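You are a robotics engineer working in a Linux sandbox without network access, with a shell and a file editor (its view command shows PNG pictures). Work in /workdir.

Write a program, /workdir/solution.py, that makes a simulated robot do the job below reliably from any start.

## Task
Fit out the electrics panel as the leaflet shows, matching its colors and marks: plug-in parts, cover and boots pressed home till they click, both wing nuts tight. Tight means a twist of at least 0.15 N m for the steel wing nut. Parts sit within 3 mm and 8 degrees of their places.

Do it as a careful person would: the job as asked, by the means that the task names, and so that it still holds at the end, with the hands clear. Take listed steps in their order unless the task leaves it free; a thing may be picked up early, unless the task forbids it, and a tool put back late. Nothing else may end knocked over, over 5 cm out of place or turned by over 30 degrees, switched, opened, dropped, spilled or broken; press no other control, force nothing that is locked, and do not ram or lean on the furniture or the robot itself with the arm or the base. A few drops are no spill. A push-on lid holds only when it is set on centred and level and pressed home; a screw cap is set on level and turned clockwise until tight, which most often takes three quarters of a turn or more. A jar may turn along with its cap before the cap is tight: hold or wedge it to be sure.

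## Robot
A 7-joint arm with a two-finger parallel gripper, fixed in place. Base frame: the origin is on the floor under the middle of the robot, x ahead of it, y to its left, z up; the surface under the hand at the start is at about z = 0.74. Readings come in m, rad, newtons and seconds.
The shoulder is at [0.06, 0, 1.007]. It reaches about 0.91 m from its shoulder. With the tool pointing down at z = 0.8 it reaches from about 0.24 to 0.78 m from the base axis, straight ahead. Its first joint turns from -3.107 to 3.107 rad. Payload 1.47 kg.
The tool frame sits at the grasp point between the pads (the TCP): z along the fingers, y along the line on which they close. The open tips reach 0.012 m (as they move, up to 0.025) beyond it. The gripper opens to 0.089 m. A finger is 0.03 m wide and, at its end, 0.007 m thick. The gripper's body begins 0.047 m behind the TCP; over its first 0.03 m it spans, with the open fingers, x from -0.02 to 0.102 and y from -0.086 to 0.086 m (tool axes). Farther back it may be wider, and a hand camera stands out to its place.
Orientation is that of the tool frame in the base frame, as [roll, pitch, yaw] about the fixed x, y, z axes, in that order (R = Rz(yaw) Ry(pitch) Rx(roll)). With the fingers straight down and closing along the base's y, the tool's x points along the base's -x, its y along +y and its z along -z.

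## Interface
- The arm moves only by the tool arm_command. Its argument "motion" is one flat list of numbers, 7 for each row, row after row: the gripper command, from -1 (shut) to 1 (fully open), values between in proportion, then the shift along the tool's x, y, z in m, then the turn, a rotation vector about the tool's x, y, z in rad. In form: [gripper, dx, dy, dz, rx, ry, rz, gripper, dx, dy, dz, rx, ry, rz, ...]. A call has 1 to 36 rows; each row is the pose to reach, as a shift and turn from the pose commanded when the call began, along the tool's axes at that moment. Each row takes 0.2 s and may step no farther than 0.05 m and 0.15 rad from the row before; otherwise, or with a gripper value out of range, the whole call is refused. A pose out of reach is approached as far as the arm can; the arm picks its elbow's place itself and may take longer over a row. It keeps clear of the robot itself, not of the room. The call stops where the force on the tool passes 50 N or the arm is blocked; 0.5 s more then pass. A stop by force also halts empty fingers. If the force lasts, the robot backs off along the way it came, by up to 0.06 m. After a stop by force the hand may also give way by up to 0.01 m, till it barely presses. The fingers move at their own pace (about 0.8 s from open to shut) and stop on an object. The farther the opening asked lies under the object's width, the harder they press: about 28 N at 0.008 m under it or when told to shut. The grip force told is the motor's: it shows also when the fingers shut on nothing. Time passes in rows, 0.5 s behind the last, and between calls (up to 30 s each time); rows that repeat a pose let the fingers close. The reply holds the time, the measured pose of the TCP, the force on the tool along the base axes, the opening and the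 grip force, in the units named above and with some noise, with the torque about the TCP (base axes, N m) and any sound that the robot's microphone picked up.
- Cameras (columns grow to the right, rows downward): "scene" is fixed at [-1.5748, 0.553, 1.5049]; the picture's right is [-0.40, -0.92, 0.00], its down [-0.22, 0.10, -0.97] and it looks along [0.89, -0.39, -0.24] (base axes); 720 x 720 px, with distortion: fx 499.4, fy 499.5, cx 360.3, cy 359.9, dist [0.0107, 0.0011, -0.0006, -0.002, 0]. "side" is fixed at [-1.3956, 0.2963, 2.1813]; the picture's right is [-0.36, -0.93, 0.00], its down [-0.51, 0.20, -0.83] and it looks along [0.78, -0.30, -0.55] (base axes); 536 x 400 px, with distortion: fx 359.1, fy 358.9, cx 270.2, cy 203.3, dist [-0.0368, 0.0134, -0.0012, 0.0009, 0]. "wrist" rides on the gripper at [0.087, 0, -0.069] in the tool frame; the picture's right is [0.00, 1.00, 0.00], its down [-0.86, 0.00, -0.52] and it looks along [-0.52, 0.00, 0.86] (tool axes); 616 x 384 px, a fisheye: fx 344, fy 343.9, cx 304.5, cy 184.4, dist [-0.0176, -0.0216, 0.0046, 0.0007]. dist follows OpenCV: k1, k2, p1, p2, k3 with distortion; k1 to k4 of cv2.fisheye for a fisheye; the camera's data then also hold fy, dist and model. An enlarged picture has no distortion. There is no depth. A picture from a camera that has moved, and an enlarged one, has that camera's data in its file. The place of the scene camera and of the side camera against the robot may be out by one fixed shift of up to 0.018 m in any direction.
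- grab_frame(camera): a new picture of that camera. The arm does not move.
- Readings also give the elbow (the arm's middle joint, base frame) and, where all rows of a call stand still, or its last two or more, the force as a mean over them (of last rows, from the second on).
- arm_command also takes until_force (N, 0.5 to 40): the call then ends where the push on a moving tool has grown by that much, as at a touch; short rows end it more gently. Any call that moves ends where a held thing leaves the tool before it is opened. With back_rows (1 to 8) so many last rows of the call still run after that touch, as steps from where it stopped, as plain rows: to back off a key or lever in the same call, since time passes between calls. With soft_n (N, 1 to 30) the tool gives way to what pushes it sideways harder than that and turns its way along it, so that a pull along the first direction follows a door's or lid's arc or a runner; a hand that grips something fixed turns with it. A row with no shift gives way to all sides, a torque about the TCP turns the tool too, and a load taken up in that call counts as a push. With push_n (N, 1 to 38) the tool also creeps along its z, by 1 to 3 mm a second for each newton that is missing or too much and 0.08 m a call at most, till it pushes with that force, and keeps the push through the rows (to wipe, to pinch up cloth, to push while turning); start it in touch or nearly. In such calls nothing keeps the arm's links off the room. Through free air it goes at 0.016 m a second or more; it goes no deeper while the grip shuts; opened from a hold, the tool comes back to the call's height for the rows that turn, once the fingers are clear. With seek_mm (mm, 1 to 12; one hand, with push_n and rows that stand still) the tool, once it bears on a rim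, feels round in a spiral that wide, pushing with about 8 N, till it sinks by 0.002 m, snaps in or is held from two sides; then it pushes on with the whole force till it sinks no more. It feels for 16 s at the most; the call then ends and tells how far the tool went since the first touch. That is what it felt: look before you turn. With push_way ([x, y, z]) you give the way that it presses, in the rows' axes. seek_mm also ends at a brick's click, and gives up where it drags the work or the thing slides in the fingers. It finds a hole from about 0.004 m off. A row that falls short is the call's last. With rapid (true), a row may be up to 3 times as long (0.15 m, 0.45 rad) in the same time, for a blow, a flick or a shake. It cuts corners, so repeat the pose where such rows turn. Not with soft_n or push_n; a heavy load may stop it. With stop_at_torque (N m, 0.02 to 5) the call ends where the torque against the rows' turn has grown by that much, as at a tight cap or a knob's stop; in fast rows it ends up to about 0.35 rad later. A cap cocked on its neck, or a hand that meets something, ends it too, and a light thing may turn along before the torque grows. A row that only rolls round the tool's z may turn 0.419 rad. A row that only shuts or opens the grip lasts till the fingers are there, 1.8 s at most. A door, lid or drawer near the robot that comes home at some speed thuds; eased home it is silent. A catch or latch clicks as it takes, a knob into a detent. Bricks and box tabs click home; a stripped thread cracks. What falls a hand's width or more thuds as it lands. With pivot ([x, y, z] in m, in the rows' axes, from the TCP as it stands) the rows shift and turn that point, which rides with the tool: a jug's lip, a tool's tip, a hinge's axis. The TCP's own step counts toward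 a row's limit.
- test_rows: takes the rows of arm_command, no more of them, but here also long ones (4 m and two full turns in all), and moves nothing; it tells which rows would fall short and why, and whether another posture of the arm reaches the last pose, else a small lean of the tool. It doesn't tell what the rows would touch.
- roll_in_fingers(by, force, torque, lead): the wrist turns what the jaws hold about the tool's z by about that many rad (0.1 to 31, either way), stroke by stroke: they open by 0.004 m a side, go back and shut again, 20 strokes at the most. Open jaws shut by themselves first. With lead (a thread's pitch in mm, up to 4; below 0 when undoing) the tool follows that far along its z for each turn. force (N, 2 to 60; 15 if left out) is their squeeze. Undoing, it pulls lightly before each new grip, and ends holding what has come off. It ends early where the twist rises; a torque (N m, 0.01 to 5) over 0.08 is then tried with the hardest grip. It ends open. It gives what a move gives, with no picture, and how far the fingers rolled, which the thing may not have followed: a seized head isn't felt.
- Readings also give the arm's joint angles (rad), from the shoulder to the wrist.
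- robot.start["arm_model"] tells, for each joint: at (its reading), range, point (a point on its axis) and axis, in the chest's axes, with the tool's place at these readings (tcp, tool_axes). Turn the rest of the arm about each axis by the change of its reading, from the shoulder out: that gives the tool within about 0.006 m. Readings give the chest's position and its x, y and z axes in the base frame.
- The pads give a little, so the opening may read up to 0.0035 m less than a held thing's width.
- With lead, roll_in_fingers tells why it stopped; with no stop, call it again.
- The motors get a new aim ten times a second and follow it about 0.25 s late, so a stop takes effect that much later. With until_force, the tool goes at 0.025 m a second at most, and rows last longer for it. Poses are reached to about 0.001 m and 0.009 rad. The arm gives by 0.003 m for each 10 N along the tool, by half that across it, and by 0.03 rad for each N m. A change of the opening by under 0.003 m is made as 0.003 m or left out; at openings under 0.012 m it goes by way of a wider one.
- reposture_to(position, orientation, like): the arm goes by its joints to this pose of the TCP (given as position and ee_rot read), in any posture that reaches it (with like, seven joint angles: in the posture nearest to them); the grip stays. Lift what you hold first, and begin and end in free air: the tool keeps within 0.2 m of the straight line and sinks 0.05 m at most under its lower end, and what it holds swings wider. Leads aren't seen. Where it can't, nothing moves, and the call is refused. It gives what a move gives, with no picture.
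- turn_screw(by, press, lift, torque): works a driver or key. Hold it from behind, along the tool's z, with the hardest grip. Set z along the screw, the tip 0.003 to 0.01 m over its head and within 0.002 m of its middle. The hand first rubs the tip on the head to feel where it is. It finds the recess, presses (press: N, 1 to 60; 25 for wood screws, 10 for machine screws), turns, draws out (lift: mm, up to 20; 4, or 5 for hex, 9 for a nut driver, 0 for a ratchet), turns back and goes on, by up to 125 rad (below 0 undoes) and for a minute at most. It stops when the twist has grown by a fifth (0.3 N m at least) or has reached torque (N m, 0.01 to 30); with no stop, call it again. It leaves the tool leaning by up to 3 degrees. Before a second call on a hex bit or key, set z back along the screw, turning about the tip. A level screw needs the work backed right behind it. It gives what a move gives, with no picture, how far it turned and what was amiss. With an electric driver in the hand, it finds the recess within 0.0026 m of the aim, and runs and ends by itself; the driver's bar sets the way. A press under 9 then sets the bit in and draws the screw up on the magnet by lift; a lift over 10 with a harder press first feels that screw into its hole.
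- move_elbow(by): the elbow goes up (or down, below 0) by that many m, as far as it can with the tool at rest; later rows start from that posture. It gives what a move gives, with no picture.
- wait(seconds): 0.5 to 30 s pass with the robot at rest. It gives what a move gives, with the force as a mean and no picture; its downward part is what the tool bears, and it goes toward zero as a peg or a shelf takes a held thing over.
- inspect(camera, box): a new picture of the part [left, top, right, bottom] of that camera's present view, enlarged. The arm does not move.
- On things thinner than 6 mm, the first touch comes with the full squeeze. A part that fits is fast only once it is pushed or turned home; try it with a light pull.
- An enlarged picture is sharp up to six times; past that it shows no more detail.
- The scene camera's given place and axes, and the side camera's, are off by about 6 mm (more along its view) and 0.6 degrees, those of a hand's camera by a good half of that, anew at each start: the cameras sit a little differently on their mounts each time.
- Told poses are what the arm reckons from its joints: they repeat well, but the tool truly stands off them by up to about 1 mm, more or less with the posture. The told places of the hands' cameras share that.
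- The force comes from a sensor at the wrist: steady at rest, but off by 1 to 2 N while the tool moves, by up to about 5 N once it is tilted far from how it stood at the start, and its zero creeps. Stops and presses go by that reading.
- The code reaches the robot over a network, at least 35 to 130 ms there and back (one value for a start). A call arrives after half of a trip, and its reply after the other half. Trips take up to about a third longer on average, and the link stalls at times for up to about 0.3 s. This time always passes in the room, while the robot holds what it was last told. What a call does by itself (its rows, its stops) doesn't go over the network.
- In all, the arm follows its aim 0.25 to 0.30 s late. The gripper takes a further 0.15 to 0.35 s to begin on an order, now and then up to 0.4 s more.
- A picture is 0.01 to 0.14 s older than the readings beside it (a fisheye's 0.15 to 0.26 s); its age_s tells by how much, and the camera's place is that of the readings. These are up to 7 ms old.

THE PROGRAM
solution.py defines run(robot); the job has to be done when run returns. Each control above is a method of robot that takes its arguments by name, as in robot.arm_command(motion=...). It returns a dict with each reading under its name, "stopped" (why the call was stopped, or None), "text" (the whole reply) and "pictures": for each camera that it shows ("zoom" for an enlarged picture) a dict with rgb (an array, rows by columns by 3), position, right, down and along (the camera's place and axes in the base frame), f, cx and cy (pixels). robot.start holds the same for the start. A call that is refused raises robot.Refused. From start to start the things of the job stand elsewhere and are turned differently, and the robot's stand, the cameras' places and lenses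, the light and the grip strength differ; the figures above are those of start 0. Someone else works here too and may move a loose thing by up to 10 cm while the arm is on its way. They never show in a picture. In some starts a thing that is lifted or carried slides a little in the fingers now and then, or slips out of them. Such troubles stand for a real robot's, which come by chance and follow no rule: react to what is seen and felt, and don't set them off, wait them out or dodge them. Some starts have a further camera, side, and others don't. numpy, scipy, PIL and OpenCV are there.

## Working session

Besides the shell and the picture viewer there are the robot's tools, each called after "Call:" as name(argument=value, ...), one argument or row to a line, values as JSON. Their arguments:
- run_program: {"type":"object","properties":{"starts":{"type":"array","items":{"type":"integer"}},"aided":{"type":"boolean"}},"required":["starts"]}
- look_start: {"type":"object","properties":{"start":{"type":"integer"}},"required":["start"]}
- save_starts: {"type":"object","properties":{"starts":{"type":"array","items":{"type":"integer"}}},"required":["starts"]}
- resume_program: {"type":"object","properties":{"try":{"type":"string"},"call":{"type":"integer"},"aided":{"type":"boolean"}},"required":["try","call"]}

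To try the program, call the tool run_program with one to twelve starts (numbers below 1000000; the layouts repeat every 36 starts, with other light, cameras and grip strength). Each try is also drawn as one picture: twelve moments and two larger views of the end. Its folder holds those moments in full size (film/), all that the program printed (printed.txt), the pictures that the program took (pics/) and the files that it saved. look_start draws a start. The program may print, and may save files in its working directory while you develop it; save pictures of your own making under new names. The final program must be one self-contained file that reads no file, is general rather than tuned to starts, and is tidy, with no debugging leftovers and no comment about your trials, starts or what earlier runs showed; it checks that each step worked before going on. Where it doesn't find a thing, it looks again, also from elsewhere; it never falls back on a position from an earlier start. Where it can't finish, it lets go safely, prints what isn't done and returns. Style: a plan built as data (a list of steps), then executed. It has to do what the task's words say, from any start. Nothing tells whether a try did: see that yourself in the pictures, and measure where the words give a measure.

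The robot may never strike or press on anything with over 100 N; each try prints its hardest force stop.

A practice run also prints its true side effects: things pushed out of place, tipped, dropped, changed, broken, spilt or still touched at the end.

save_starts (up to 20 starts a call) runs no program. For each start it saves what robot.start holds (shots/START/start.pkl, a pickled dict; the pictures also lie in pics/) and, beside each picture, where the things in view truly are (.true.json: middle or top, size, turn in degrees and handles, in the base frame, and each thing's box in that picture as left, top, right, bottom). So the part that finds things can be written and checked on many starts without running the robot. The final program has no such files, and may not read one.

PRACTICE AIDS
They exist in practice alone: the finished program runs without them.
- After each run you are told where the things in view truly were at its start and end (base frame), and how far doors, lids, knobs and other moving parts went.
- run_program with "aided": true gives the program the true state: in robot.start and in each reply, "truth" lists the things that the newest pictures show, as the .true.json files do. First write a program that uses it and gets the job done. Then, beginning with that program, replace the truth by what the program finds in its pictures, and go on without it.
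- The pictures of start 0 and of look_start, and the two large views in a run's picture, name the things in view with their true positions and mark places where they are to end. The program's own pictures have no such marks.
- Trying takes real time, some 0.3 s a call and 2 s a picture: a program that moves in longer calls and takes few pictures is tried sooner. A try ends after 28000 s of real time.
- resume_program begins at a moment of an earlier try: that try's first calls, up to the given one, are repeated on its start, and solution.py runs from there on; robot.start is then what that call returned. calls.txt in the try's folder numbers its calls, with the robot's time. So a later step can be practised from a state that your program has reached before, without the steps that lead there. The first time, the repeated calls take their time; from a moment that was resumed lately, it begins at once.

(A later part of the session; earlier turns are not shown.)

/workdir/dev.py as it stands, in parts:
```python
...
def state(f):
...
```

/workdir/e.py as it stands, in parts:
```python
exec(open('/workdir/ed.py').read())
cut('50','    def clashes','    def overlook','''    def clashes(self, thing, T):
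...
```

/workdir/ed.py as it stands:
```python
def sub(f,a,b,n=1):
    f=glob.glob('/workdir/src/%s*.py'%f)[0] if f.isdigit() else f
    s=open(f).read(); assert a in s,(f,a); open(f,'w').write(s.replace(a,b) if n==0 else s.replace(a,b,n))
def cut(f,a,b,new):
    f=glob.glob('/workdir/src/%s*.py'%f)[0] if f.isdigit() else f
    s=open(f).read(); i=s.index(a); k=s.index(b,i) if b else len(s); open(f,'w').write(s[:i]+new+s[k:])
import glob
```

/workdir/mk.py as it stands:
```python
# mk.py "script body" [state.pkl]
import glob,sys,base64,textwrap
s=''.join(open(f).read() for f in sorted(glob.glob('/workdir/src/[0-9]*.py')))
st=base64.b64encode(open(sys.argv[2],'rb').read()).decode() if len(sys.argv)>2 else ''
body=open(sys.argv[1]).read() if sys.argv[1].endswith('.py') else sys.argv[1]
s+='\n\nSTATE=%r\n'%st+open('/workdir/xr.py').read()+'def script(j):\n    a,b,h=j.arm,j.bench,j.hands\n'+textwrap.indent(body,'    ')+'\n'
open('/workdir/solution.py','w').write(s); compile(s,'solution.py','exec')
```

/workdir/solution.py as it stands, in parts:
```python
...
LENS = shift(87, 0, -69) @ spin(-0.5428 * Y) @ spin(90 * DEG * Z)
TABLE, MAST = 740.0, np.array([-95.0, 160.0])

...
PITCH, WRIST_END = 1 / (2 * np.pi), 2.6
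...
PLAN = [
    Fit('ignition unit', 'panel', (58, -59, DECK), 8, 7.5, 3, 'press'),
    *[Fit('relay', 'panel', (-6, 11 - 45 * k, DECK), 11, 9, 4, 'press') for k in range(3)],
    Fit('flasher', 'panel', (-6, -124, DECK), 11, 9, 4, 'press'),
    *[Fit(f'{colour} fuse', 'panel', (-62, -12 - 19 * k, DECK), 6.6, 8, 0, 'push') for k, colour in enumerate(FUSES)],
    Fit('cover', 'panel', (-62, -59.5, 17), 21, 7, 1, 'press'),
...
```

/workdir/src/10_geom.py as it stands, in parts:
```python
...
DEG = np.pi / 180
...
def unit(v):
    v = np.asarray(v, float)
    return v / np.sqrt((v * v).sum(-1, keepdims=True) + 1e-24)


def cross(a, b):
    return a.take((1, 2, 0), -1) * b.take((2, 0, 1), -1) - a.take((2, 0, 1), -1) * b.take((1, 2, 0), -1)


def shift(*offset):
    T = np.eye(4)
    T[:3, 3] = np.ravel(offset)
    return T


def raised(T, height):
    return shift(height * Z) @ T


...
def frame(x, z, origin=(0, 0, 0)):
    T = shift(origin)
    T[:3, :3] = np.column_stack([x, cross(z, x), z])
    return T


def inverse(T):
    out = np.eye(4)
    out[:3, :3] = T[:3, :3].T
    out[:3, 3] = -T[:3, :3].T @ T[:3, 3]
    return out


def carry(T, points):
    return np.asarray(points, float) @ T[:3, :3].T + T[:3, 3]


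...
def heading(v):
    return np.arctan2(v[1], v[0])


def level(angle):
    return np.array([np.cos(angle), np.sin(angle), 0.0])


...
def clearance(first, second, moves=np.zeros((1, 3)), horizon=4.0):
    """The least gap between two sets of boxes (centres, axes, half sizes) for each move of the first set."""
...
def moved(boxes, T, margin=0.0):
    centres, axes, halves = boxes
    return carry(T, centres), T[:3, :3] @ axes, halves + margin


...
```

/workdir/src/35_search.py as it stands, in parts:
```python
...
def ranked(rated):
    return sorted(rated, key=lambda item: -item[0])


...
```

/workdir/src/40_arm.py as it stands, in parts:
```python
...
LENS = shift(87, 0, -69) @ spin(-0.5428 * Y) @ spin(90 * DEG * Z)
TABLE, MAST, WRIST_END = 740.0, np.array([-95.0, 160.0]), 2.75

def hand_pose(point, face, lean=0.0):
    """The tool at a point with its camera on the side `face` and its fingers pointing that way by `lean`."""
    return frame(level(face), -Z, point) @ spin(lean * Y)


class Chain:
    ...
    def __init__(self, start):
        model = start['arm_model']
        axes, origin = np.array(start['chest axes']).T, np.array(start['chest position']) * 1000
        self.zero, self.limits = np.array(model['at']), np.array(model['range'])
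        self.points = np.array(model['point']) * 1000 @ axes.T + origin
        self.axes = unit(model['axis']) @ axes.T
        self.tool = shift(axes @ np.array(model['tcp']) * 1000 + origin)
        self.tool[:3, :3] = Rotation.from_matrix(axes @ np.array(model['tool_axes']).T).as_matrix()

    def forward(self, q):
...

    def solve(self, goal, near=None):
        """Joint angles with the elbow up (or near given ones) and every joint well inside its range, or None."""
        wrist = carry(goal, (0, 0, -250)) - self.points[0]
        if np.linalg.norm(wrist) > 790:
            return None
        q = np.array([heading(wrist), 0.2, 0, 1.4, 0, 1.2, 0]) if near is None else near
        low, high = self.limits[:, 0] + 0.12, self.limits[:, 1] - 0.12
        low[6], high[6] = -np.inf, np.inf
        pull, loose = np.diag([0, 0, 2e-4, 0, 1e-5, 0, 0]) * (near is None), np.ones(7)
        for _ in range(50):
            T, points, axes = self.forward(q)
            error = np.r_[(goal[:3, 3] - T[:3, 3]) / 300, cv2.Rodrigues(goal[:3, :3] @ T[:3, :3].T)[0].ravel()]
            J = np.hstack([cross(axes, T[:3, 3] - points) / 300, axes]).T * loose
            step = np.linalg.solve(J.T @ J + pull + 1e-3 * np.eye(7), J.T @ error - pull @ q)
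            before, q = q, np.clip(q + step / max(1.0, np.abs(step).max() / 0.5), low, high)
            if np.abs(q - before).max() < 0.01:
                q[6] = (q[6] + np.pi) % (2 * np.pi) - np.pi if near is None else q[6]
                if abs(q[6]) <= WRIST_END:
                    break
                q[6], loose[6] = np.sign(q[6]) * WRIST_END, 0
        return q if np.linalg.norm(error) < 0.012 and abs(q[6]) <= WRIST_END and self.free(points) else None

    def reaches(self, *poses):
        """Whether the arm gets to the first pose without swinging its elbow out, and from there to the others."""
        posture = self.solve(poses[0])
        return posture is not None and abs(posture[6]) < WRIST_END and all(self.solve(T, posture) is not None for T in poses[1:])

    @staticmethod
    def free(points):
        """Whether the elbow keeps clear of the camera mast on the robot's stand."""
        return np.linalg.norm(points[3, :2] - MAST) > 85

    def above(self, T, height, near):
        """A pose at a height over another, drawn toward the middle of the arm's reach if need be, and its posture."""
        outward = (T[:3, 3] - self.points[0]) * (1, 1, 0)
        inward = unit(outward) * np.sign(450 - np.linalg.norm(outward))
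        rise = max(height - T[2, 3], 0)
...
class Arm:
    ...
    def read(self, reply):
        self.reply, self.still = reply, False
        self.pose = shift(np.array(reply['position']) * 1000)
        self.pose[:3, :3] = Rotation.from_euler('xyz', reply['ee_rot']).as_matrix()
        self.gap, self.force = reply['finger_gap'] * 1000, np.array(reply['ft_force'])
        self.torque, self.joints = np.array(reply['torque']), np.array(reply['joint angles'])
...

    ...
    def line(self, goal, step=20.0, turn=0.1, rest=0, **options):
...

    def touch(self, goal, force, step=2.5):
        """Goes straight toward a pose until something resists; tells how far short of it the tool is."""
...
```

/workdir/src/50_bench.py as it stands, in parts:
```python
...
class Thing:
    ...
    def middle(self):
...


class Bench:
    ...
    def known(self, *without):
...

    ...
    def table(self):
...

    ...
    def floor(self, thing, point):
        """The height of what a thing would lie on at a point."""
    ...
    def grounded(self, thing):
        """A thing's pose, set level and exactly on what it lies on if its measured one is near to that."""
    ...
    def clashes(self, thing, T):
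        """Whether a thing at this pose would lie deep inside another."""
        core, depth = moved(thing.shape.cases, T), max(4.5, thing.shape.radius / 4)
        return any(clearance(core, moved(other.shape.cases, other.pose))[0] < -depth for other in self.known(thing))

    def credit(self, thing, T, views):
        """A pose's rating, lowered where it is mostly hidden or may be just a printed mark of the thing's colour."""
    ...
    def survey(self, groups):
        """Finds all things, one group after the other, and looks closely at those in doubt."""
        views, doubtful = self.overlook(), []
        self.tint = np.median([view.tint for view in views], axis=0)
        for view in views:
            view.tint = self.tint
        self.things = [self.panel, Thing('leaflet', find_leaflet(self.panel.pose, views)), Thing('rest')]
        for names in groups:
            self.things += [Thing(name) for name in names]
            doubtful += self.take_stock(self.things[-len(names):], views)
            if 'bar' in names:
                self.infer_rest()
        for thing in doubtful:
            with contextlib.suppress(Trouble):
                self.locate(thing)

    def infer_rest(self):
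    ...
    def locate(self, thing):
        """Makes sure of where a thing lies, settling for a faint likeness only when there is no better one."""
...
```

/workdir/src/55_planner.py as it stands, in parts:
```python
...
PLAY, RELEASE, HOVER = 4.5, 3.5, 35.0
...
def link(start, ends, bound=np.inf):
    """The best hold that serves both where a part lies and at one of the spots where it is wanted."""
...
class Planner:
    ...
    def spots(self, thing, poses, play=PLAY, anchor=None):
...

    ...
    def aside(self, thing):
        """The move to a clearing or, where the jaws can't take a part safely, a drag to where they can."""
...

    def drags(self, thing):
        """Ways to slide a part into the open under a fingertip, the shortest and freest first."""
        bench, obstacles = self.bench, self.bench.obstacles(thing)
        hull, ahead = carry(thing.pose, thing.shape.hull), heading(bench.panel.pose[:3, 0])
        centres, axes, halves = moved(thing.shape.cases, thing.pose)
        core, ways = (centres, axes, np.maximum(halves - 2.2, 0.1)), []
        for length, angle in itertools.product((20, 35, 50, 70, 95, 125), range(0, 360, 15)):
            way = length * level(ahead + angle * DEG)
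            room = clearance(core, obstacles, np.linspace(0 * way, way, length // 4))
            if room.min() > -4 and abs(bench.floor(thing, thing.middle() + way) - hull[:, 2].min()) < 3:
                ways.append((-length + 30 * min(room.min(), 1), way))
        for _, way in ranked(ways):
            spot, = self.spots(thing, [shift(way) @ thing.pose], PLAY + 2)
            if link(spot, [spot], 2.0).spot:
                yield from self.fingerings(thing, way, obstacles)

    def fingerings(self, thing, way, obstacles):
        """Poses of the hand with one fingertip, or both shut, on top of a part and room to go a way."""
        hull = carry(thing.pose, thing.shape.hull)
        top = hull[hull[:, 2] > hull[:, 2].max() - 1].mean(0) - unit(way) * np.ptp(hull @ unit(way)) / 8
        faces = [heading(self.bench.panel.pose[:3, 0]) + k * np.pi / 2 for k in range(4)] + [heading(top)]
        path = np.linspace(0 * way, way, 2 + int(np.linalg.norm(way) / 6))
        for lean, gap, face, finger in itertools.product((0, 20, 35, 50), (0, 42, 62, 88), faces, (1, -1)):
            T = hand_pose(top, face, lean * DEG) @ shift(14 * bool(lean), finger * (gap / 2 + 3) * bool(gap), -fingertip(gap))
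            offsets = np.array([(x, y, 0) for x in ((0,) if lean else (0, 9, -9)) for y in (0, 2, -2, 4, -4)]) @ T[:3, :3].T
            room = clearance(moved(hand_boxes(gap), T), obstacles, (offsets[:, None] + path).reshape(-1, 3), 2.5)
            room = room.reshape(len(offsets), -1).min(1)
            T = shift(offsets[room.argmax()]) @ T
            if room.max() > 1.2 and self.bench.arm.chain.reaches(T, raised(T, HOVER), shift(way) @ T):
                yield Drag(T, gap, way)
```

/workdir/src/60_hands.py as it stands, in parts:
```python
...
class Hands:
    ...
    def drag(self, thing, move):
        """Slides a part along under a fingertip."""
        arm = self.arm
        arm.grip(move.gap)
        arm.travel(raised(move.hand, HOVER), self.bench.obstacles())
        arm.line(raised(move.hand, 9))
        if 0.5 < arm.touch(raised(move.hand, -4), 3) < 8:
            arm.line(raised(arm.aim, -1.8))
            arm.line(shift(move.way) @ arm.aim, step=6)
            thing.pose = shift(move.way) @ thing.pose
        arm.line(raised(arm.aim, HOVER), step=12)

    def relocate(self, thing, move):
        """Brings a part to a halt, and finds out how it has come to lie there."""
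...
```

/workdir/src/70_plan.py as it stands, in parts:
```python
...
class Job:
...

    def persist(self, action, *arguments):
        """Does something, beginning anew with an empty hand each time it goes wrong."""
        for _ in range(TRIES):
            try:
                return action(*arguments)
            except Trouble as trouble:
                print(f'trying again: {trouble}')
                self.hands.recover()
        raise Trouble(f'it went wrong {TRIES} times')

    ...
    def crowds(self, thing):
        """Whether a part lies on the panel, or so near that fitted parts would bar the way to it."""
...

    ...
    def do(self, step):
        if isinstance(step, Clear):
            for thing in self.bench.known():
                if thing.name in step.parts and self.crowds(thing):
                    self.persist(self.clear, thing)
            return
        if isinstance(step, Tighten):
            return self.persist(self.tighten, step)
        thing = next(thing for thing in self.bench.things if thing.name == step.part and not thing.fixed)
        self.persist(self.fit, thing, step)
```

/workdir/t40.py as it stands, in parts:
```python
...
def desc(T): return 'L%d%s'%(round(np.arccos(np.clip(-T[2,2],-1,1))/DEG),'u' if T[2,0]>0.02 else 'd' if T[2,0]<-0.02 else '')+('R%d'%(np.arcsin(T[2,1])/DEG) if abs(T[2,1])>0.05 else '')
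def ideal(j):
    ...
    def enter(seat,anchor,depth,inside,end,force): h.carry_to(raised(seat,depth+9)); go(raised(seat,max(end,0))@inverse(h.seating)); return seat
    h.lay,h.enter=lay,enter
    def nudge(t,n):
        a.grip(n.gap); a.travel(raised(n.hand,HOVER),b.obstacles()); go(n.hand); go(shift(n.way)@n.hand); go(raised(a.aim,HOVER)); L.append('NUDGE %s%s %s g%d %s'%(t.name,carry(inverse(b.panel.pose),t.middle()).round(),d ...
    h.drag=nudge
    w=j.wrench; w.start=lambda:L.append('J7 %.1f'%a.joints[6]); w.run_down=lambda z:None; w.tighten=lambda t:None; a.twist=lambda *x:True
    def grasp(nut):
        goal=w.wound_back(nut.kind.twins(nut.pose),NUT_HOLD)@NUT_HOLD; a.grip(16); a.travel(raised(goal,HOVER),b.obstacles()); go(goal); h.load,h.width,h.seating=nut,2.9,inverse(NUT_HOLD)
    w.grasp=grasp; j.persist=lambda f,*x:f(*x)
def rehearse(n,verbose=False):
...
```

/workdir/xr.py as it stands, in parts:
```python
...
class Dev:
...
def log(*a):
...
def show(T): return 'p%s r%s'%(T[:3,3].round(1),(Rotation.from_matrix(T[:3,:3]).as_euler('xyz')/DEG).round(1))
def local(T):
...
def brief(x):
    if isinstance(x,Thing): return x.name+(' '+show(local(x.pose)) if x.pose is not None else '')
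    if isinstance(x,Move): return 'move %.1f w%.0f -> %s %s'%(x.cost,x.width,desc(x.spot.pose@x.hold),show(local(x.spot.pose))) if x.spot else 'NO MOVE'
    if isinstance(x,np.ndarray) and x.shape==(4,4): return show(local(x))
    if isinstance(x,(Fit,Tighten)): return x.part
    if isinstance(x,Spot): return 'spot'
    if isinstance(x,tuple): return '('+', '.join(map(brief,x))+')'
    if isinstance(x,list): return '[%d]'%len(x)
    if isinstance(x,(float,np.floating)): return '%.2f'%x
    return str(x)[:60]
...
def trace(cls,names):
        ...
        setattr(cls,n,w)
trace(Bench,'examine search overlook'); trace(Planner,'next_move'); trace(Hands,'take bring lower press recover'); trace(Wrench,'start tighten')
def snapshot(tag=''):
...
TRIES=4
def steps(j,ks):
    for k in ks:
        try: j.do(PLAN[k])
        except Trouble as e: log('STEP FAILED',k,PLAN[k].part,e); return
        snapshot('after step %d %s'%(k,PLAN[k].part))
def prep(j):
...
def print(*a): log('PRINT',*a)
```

```bash
cd /workdir; export OMP_NUM_THREADS=1 OPENBLAS_NUM_THREADS=1; python3 - <<'E'
exec(open('/workdir/ed.py').read())
cut('40',"    def solve(self, goal, near=None):","    @staticmethod\n    def free",'''    def converge(self, goal, q, bounds, pull=0.0):
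        """The posture within bounds that comes nearest to a pose, and whether it gets there."""
        pull = np.diag([0, 0, 2e-4, 0, 1e-5, 0, 0]) * pull
        for _ in range(40):
            T, points, axes = self.forward(q)
            error = np.r_[(goal[:3, 3] - T[:3, 3]) / 300, cv2.Rodrigues(goal[:3, :3] @ T[:3, :3].T)[0].ravel()]
            J = np.hstack([cross(axes, T[:3, 3] - points) / 300, axes]).T
            for _ in range(2):
                step = np.linalg.solve(J.T @ J + pull + 1e-3 * np.eye(7), J.T @ error - pull @ q)
                J = J * ~np.where(step > 0, q >= bounds[:, 1], q <= bounds[:, 0])
            before, q = q, np.clip(q + step / max(1.0, np.abs(step).max() / 0.5), *bounds.T)
            if np.abs(q - before).max() < 0.005:
                break
        return q, np.linalg.norm(error) < 0.012 and self.free(points)

    def solve(self, goal, near=None):
        """Joint angles with the elbow up (or near given ones) and every joint well inside its range, or None."""
        wrist = carry(goal, (0, 0, -250)) - self.points[0]
        if np.linalg.norm(wrist) > 790:
            return None
        if near is None:
            near = np.array([heading(wrist), 0.2, 0, 1.4, 0, 1.2, 0])
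            near = self.converge(goal, near, np.vstack([self.bounds[:6], (-9, 9)]), 1.0)[0]
            near[6] = (near[6] + np.pi) % (2 * np.pi) - np.pi
        q, there = self.converge(goal, np.clip(near, *self.bounds.T), self.bounds)
        return q if there else None

    def reaches(self, *poses):
        """Whether the arm gets to all these poses with its elbow well up, and in much the same posture."""
        postures = list(itertools.takewhile(lambda q: q is not None and abs(q[2]) < 0.45, map(self.solve, poses)))
        return len(postures) == len(poses) and np.ptp(postures, axis=0).max() < 0.9

''')
sub('40',"        self.zero, self.limits = np.array(model['at']), np.array(model['range'])\n","        self.zero = np.array(model['at'])\n        self.bounds = np.array(model['range']) + np.outer([0.12] * 6 + [0.27], (1, -1))\n")
sub('40',"TABLE, MAST, WRIST_END = 740.0, np.array([-95.0, 160.0]), 2.75","TABLE, MAST = 740.0, np.array([-95.0, 160.0])")
E
cat > t44.py <<'E'
exec(open('dev.py').read())
j=state('lay/00.pkl'); c=j.arm.chain
np.set_printoptions(linewidth=220)
t0=time.time()
for lean in (-30,0,30,70):
  for r in (250,400,600,720):
    row=[]
    for face in range(0,360,20):
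        q=c.solve(hand_pose((60+r,0,770),face*DEG,lean*DEG)); row.append(' --- ' if q is None else '%5.2f'%q[2])
    print('%3d %3d'%(lean,r),' '.join(row))
print((time.time()-t0)/16/18)
E
python3 t44.py
```

```text
-30 250 -0.00  0.00  0.01  0.01  0.03  0.05  0.04  1.07 -0.08 -0.46  0.08 -1.07 -0.04 -0.05 -0.03 -0.01 -0.01 -0.00
-30 400 -0.00 -0.00 -0.01 -0.02 -0.03 -0.04 -0.03 -0.03  0.06 -0.66 -0.06  0.03  0.03  0.04  0.03  0.02  0.01  0.00
-30 600  ---  -0.03 -0.03 -0.03 -0.04 -0.06 -0.09 -0.11 -0.15  0.00  0.15  0.11  0.09  0.06  0.04  0.03  0.03  0.03
-30 720  ---   ---   ---   ---   ---  -0.03 -0.02 -0.01  0.03  0.19 -0.03  0.01  0.02  0.03  ---   ---   ---   --- 
  0 250 -0.00 -0.01 -0.01 -0.02 -0.02 -0.04 -0.05 -0.05 -0.05 -0.74  0.05  0.05  0.05  0.04  0.02  0.02  0.01  0.01
  0 400 -0.00  0.00  0.00  0.00  0.01  0.01  0.01  0.01  0.03  0.94 -0.03 -0.01 -0.01 -0.01 -0.01 -0.00 -0.00 -0.00
  0 600 -0.00  0.01  0.02  0.04  0.06  0.06  0.07  0.06  0.07  0.65 -0.07 -0.06 -0.07 -0.06 -0.06 -0.04 -0.02 -0.01
  0 720 -0.00 -0.00  0.03  0.04  0.05  0.05  0.05  0.05  0.05  ---  -0.05 -0.05 -0.05 -0.05 -0.05 -0.04 -0.03  0.00
 30 250 -0.46 -0.01 -1.07 -0.06 -0.06 -0.05 -0.05  0.99  1.20 -1.27 -1.20 -0.99  0.05  0.05  0.06  0.06  1.07  0.01
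 30 400 -0.00 -1.65 -0.04 -0.04 -0.03  0.00  0.02  0.05  0.47  0.86 -0.47 -0.04 -0.02 -0.00  0.03  0.04  0.04  1.65
 30 600  0.00  0.28  0.11  0.09  0.09  0.08  0.07  0.06  0.32  ---  -0.32 -0.06 -0.07 -0.08 -0.09 -0.09 -0.11 -0.28
 30 720 -0.00  0.13  0.11  0.09  0.08  ---   ---   ---   ---   ---   ---   ---   ---   ---  -0.08 -0.09 -0.11 -0.13
 70 250  ---   0.96  ---   1.03  0.80  0.54  0.43  0.45  0.53  0.66 -0.53 -0.45 -0.43 -0.54 -0.80 -1.03  ---  -0.96
 70 400  0.85 -2.19 -1.06  0.90  0.17 -0.04  0.00  0.12  0.36  0.71 -0.36 -0.12 -0.00  0.04 -0.17 -0.90  1.06  2.19
 70 600 -0.00  0.19  0.02  0.06  0.09  0.09  ---   ---   ---   ---   ---   ---   ---  -0.09 -0.09 -0.06 -0.01 -0.19
 70 720  0.00  0.14  0.10  0.11  ---   ---   ---   ---   ---   ---   ---   ---   ---   ---   ---  -0.11 -0.10 -0.14
0.003060081766711341
```

```bash
cd /workdir; export OMP_NUM_THREADS=1 OPENBLAS_NUM_THREADS=1; (python3 t40.py $(seq 0 17) > a1.txt 2>&1 &) ; timeout 570 python3 t40.py $(seq 18 35) > a2.txt 2>&1; cat a1.txt a2.txt | cut -c1-220
```

```text
lay 0 cpu23 
lay 1 cpu17 
lay 2 cpu21 
lay 3 cpu15 
lay 4 cpu16 
lay 5 cpu26 
   0 clear  r0 NUDGE red fuse[  56. -161.   10.] L0 g0 [20. -0.] | NUDGE red fuse[  76. -161.   10.] L0 g0 [20. -0.] | NUDGE red fuse[  96. -161.   10.] L0 g0 [20. -0.] | 1.2 w19 L0>L0 
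   4 relay [101 -75  14] r651 0.7 w28 L0>L0 | 2.5 w28 L20d>L70u | 0.1 w28 L0>L0 
   7 red fuse [ 116 -161   12] r692 NUDGE red fuse[ 116. -161.   10.] L0 g0 [20. -0.] FAIL line out of reach
lay 6 cpu13 
lay 7 cpu26 
   6 green fuse [  30 -162    2] r528 NUDGE green fuse[  27. -164.    2.] L0 g42 [-34.  -9.] | 1.4 w19 L0>L0 | 2.9 w19 L20d>L70u | 0.5 w5 L0>L0 
lay 8 cpu14 
lay 9 cpu14 
lay 10 cpu20 
lay 11 cpu48 
   0 clear  r0 NUDGE blue fuse[ 21. -38.   9.] L20u g62 [ 0. 95.] | 1.2 w19 L0>L0 | NUDGE wing nut[-114.  101.    7.] L0 g0 [-5. 19.] | 0.4 w34 L2>L0 
   8 yellow fuse [ 141 -352    2] r844 NUDGE yellow fuse[ 140. -355.    2.] L50u g0 [-108.   62.] | 1.3 w19 L0>L0 | 2.9 w19 L20d>L70u | 0.6 w5 L0>L0 
   12 cover [ 172 -130   -1] r782 NUDGE cover[ 172. -130.   11.] L20u g0 [-34.   9.] | 1.7 w34 L30u>L30u 
lay 12 cpu28 
   0 clear  r0 4.7 w19 L0>L0 | NUDGE wing nut[114.  88.   7.] L0 g0 [20. -0.] | 0.3 w34 L4R-3>L0 
lay 13 cpu18 
   0 clear  r0 NUDGE beige fuse[  39. -118.    9.] L0 g0 [-17. -10.] | 1.3 w19 L0>L0 
lay 14 cpu28 
lay 15 cpu25 
   0 clear  r0 NUDGE red fuse[25. -6.  9.] L0 g0 [30. 18.] | 1.2 w19 L0>L0 
lay 16 cpu14 
lay 17 cpu17 
   12 cover [ 177 -321    0] r769 NUDGE cover[ 177. -321.   12.] L20u g0 [-10.  17.] | 1.3 w34 L30u>L30u 
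lay 18 cpu20 
lay 19 cpu18 
lay 20 cpu17 
lay 21 cpu60 
   0 clear  r0 0.1 w16 L0>L0 FAIL there is no way to gri
   6 green fuse [-34 -91   9] r544  FAIL there is no way to gri
   11 white fuse [-34 -91   9] r543 NUDGE white fuse[-34. -94.   9.] L0 g42 [  0. -50.] | 4.1 w19 L20d>L70u | 0.6 w5 L0>L0 
lay 22 cpu17 
   0 clear  r0 0.0 w16 L0>L0 | NUDGE beige fuse[35. -1.  9.] L0 g0 [20. -0.] | 1.5 w19 L0>L0 
lay 23 cpu39 
   0 clear  r0  FAIL there is no way to gri
   7 red fuse [104 -43   7] r564  FAIL there is no way to gri
   17 wing nut [-108  122    7] r377 NUDGE wing nut[-108.  114.    7.] L0 g0 [-25.  25.] | 0.3 w34 L1>L0 | 1.9 w34 L70u>L20d | 0.5 w3 L0>L0 | J7 -2.3 
lay 24 cpu26 
   0 clear  r0 2.7 w19 L0>L0 | NUDGE blue fuse[-33.   4.   9.] L50u g42 [-13.  48.] | 1.4 w19 L0>L0 
lay 25 cpu22 
   0 clear  r0 NUDGE red fuse[ 15. -62.  15.] L0 g42 [ 0. 95.] | NUDGE red fuse[15. 33. 15.] L0 g0 [20.  0.] | NUDGE red fuse[35. 33. 15.] L0 g0 [20.  0.] | NUDGE red fuse[55. 33. 15.] L0 g0 [20.  0.] | NUDGE red fuse[75
lay 26 cpu60 
   0 clear  r0  FAIL there is no way to gri
   7 red fuse [ -33 -104    9] r531  FAIL there is no way to gri
   17 wing nut [ -89 -105    6] r480 NUDGE wing nut[ -89. -105.   14.] L0 g0 [-10.  17.] | 1.2 w3 L0>L0 | J7 -2.6 
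lay 27 cpu27 
lay 28 cpu27 
   0 clear  r0 NUDGE beige fuse[-40.  49.   9.] L0 g0 [ -5. -19.] | 1.2 w19 L0>L0 | NUDGE wing nut[-113.  140.    7.] L0 g0 [-17.  10.] | 0.2 w34 L2>L0 
   12 cover [  36 -412    0] r754 NUDGE cover[  36. -412.   11.] L20u g0 [ 5. 19.] | 1.3 w34 L30u>L30u 
lay 29 cpu22 
   0 clear  r0 0.0 w16 L0>L0 | 6.7 w19 L6u>L20d FAIL there is no way to gri
lay 30 cpu30 
   0 clear  r0 NUDGE red fuse[25. -3.  9.] L0 g0 [14. 14.] | 1.2 w19 L0>L0 | NUDGE blue fuse[-83.  72.   9.] L0 g88 [-5. 19.] | 2.1 w19 L10u>L10u 
lay 31 cpu13 
lay 32 cpu14 
lay 33 cpu14 
lay 34 cpu17 
lay 35 cpu11 
```

```bash
cd /workdir; export OMP_NUM_THREADS=1 OPENBLAS_NUM_THREADS=1; cat > t45.py <<'E'
exec(open('t40.py').read().split("if __name__")[0])
for n in (23,26,29,21):
    j=state('lay/%02d.pkl'%n); ideal(j); b=j.bench; P=inverse(b.panel.pose); pl=j.planner
    for t in b.things[3:]:
        if t.pose is not None: t.pose=b.grounded(t)
    for t in b.known():
        if t.name in PLAN[0].parts and j.crowds(t):
            hull=carry(t.pose,t.shape.hull); print(n,t.name,show(P@t.pose),'mid',carry(P,t.middle()).round(1),'z',hull[:,2].min()-b.table(),hull[:,2].max()-b.table())
            try: m=pl.aside(t); print('   ',m.cost if isinstance(m,Move) else m[1:])
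            except Trouble:
                f=pl.fingerings; W=[]; pl.fingerings=lambda t,way,o:[W.append((way@b.panel.pose[:3,:3]).round()[:2].tolist())][:0]; list(pl.drags(t)); pl.fingerings=f; print('   ways',W[:12])
E
python3 t45.py
```

```text
23 red fuse p=[103.69 -43.19   6.58] r=[88.55 27.42  2.71] mid [103.9 -46.    6.6] z 0.0 13.467628529075569
   ways []
23 white fuse p=[-97.     6.74   8.92] r=[90.11 -0.12 19.64] mid [-96.    4.1   8.9] z 6.510215791964924 11.57021633231443
    2.7094770687884058
23 wing nut p=[-108.17  121.97    6.68] r=[90.14  0.62  1.67] mid [-107.9  113.6    6.7] z 0.0 13.066794865404859
    (0, array([-24.87,  24.62,   0.  ]))
26 red fuse p=[ -33.33 -104.46    8.66] r=[ 89.9    0.01 149.91] mid [ -31.9 -102.     8.7] z 6.308468619759537 11.368589812318078
   ways [[-13.0, -48.0], [-25.0, -43.0], [82.0, -48.0], [92.0, -25.0], [121.0, -32.0], [-32.0, 121.0]]
26 wing nut p=[ -89.27 -105.08    6.07] r=[ -0.09  -0.05 113.13] mid [ -89.3 -105.1   14.5] z 6.308465711583722 23.108475108093103
    (0, array([-19.32,   5.17,   0.  ]))
29 black boot p=[132.58 160.67   0.14] r=[ 0.01 -0.06 -7.82] mid [132.6 160.7   7.6] z 0.0 15.000103169212593
    0.044444444496936006
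29 yellow fuse p=[-104.42  -79.06    6.45] r=[ 91.01 -25.56   0.27] mid [-104.4  -81.9    6.4] z 0.0 12.873525304255509
    6.741420236251736
29 wing nut p=[-60.53 167.21   8.26] r=[  90.06  -24.63 -107.93] mid [-68.5 169.8   8.3] z 0.0 16.6475172148522
   ways []
21 red boot p=[-119.09   32.48    0.26] r=[ -0.07   0.1  -65.99] mid [-119.1   32.5    7.8] z 0.0 15.000224896013151
    0.07444444507850825
21 green fuse p=[-34.1  -91.2    8.84] r=[90.06  0.11 -0.72] mid [-34.1 -94.1   8.8] z 6.35183761154417 11.411907904900204
   ways []
21 beige fuse p=[29.15 14.83  8.85] r=[90.12  0.03 43.77] mid [31.1 12.8  8.8] z 6.35183761154417 11.412896626579936
    3.9769959693897365
21 white fuse p=[-34.26 -90.82   8.84] r=[90.06  0.11 -2.05] mid [-34.4 -93.7   8.8] z 6.35183761154417 11.411856548882724
   ways []
```

```bash
cd /workdir; export OMP_NUM_THREADS=1 OPENBLAS_NUM_THREADS=1; python3 - <<'E'
exec(open('/workdir/ed.py').read())
cut('55',"    def drags(self, thing):","    def fingerings",'''    def drags(self, thing):
        """Ways to slide a part into the open under a fingertip: short and free ones first, or those that lay it flat."""
        bench, obstacles = self.bench, self.bench.obstacles(thing)
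        foot, ahead = carry(thing.pose, thing.shape.hull)[:, 2].min(), heading(bench.panel.pose[:3, 0])
        centres, axes, halves = moved(thing.shape.cases, thing.pose)
        core, ways = (centres, axes, np.maximum(halves - 2.2, 0.1)), []
        for length, angle in itertools.product((20, 35, 50, 70, 95, 125), range(0, 360, 15)):
            way = length * level(ahead + angle * DEG)
            room = clearance(core, obstacles, np.linspace(0 * way, way, length // 4)).min()
            end = np.r_[(thing.middle() + way)[:2], bench.floor(thing, thing.middle() + way)]
            toppling = abs(unit(way) @ thing.pose[:3, 1]) * bool(thing.kind.firm)
            if room > -2.2 and end[2] < foot + 3:
                ways.append((30 * min(room, 1) + 40 * toppling - 10 * (foot - end[2]) - length, way, end))
        for _, way, end in ranked(ways):
            spot, = self.spots(thing, [frame(level(heading(thing.pose[:3, 0])), Z, end) @ thing.kind.rests[0]], PLAY + 2)
            if link(spot, [spot], 2.0).spot:
                yield from self.fingerings(thing, way, obstacles)

''')
cut('60',"        if 0.5 < arm.touch(raised(move.hand, -4), 3) < 8:","        arm.line(raised(arm.aim, HOVER), step=12)",'''        if 0.5 < arm.touch(raised(move.hand, -5), 3) < 10:
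            arm.line(raised(arm.aim, -1.8))
            arm.touch(shift(move.way) @ arm.aim, 15, step=5)
            thing.pose = shift(move.way) @ thing.pose
''')
sub('50','''        core, depth = moved(thing.shape.cases, T), max(4.5, thing.shape.radius / 4)
        return any(clearance(core, moved(other.shape.cases, other.pose))[0] < -depth for other in self.known(thing))
''','''        core, depth = moved(thing.shape.cases, T), max(4.5, thing.shape.radius / 4)
        return any(clearance(core, moved(other.shape.cases, other.pose))[0] < -depth
                   or np.linalg.norm(other.middle() - carry(T, thing.shape.middle)) < 5 for other in self.known(thing))
''')
sub('/workdir/t40.py',"t.pose=shift(n.way)@t.pose\n","e=t.middle()+n.way; t.pose=frame(level(heading(t.pose[:3,0])),Z,np.r_[e[:2],b.floor(t,e)])@t.kind.rests[0]\n")
sub('/workdir/xr.py',"trace(Planner,'next_move'); trace(Hands,'take bring lower press recover')","trace(Planner,'next_move aside'); trace(Hands,'take bring lower press recover drag')")
sub('/workdir/xr.py',"    if isinstance(x,np.ndarray) and x.shape==(4,4)","    if isinstance(x,Drag): return 'drag %s %s g%d way %s'%(desc(x.hand),show(local(x.hand)),x.gap,(x.way@Dev.job.bench.panel.pose[:3,:3]).round())\n    if isinstance(x,np.ndarray) and x.shape==(4,4)")
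sub('/workdir/xr.py',"log('STEP FAILED',k,PLAN[k].part,e); return","log('STEP FAILED',k,PLAN[k][0],e); return")
sub('/workdir/xr.py',"%(k,PLAN[k].part))","%(k,PLAN[k][0]))")
E
python3 t33.py '046_start57'; (python3 t40.py 5 7 11 21 23 > a1.txt 2>&1 &) ; timeout 570 python3 t40.py 24 25 26 29 30 12 > a2.txt 2>&1; sleep 5; cat a1.txt a2.txt | cut -c1-320
```

```text
start57 cpu19 [] doubt []
lay 5 cpu19 
   0 clear  r0 NUDGE red fuse[  56. -161.   10.] L0 g0 [ -0. -20.] | 1.2 w19 L0>L0 
   4 relay [101 -75  14] r651 0.7 w28 L0>L0 | 2.5 w28 L20d>L70u | 0.1 w28 L0>L0 
lay 7 cpu26 
   6 green fuse [  30 -162    2] r528 NUDGE green fuse[  27. -164.    2.] L0 g42 [-34.  -9.] | 1.4 w19 L0>L0 | 2.9 w19 L20d>L70u | 0.5 w5 L0>L0 
lay 11 cpu47 
   0 clear  r0 NUDGE blue fuse[ 21. -38.   9.] L20u g62 [ 0. 95.] | 1.2 w19 L0>L0 | NUDGE wing nut[-114.  101.    7.] L0 g0 [-5. 19.] | 0.4 w34 L0>L0 
   8 yellow fuse [ 141 -352    2] r844 NUDGE yellow fuse[ 140. -355.    2.] L50u g0 [-108.   62.] | 1.3 w19 L0>L0 | 2.9 w19 L20d>L70u | 0.6 w5 L0>L0 
   12 cover [ 172 -130   -1] r782 NUDGE cover[ 172. -130.   11.] L20u g0 [-34.   9.] | 1.7 w34 L30u>L30u 
lay 21 cpu26 
   0 clear  r0 0.1 w16 L0>L0 | NUDGE green fuse[-34. -94.   9.] L0 g42 [  0. -50.] | 1.3 w19 L0>L0 | 4.0 w19 L0>L0 | 3.0 w19 L10u>L10u 
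lay 23 cpu22 
   0 clear  r0 NUDGE red fuse[104. -46.   7.] L20u g42 [ 25. -92.] | 2.7 w19 L0>L0 | NUDGE wing nut[-108.  114.    7.] L0 g0 [-30.  18.] 
lay 24 cpu26 
   0 clear  r0 2.7 w19 L0>L0 | NUDGE blue fuse[-33.   4.   9.] L50u g42 [-13.  48.] | 1.4 w19 L0>L0 
lay 25 cpu17 
   0 clear  r0 NUDGE red fuse[ 15. -62.  15.] L0 g42 [ 0. 95.] | 1.2 w19 L0>L0 
lay 26 cpu47 
   0 clear  r0  FAIL there is no way to gri
   7 red fuse [ -33 -104    9] r531 NUDGE red fuse[ -32. -102.    9.] L0 g42 [ -0. -70.] | 1.5 w19 L0>L0 | 2.9 w19 L20d>L70u | 0.6 w5 L0>L0 
   17 wing nut [ -89 -105    6] r480 NUDGE wing nut[ -89. -105.   14.] L0 g0 [-10. -17.] | 0.5 w34 L0>L0 | 1.9 w34 L70u>L20d | 0.5 w3 L0>L0 | J7 -2.3 
lay 29 cpu18 
   0 clear  r0 0.0 w16 L0>L0 | 6.7 w19 L6u>L20d | NUDGE wing nut[-69. 170.   8.] L0 g42 [-47.  82.] 
lay 30 cpu30 
   0 clear  r0 NUDGE red fuse[25. -3.  9.] L0 g0 [10. 17.] | 1.4 w19 L0>L0 | NUDGE blue fuse[-83.  72.   9.] L0 g0 [-17. -10.] | 1.6 w19 L10u>L10u 
lay 12 cpu30 
   0 clear  r0 4.7 w19 L0>L0 | NUDGE wing nut[114.  88.   7.] L0 g0 [ 17. -10.] | 0.1 w34 L0>L0 
```

```bash
cd /workdir; python3 - <<'E'
exec(open('/workdir/ed.py').read())
sub('70','''                    self.persist(self.clear, thing)
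''','''                    with contextlib.suppress(Trouble):
                        self.persist(self.clear, thing, tries=3)
''')
sub('70','''    def persist(self, action, *arguments):''','''    def persist(self, action, *arguments, tries=TRIES):''')
sub('70',"        for _ in range(TRIES):","        for _ in range(tries):")
sub('70',"{TRIES} times","{tries} times")
sub('/workdir/t40.py',"j.persist=lambda f,*x:f(*x)","j.persist=lambda f,*x,**k:f(*x)")
sub('/workdir/xr.py',"TRIES=4\n","Job.persist.__kwdefaults__['tries']=4\n")
E
cat > e1.py <<'E'
prep(j); steps(j,[0])
for t in b.known():
    if t.name in('cover','yellow fuse') and np.hypot(*(t.middle()-(60,0,0))[:2])>770:
        b.locate(t); m=j.planner.aside(t); h.relocate(t,m)
E
python3 mk.py e1.py; cat /tmp/smoke/fake.py | head -40; cd /tmp/smoke; rm -f log.txt; timeout 200 python3 fake.py; tail -5 log.txt | cut -c1-200
```

```text
import pickle,runpy,numpy as np
from scipy.spatial.transform import Rotation
st=pickle.load(open('/workdir/shots/0/start.pkl','rb'))
class R:
    class Refused(Exception): pass
    start=st; last=dict(st)
    def reposture_to(s,position,orientation,like): s.last=dict(s.last,position=position,ee_rot=orientation,stopped=None); s.last['joint angles']=like; return s.last
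    def wait(s,seconds): return s.last
    def arm_command(s,**k): return dict(s.last,stopped=None)
    def inspect(s,**k): raise KeyError('no pictures in the smoke test')
runpy.run_path('/workdir/solution.py')['run'](R())
    def inspect(s,**k): raise KeyError('no pictures in the smoke test')
                        ^^^^^^^^^^^^^^^^^^^^^^^^^^^^^^^^^^^^^^^^^^^^^^^
KeyError: 'no pictures in the smoke test'

=== snapshot 2 end t 0 real 0 cpu 1 MB 99
```

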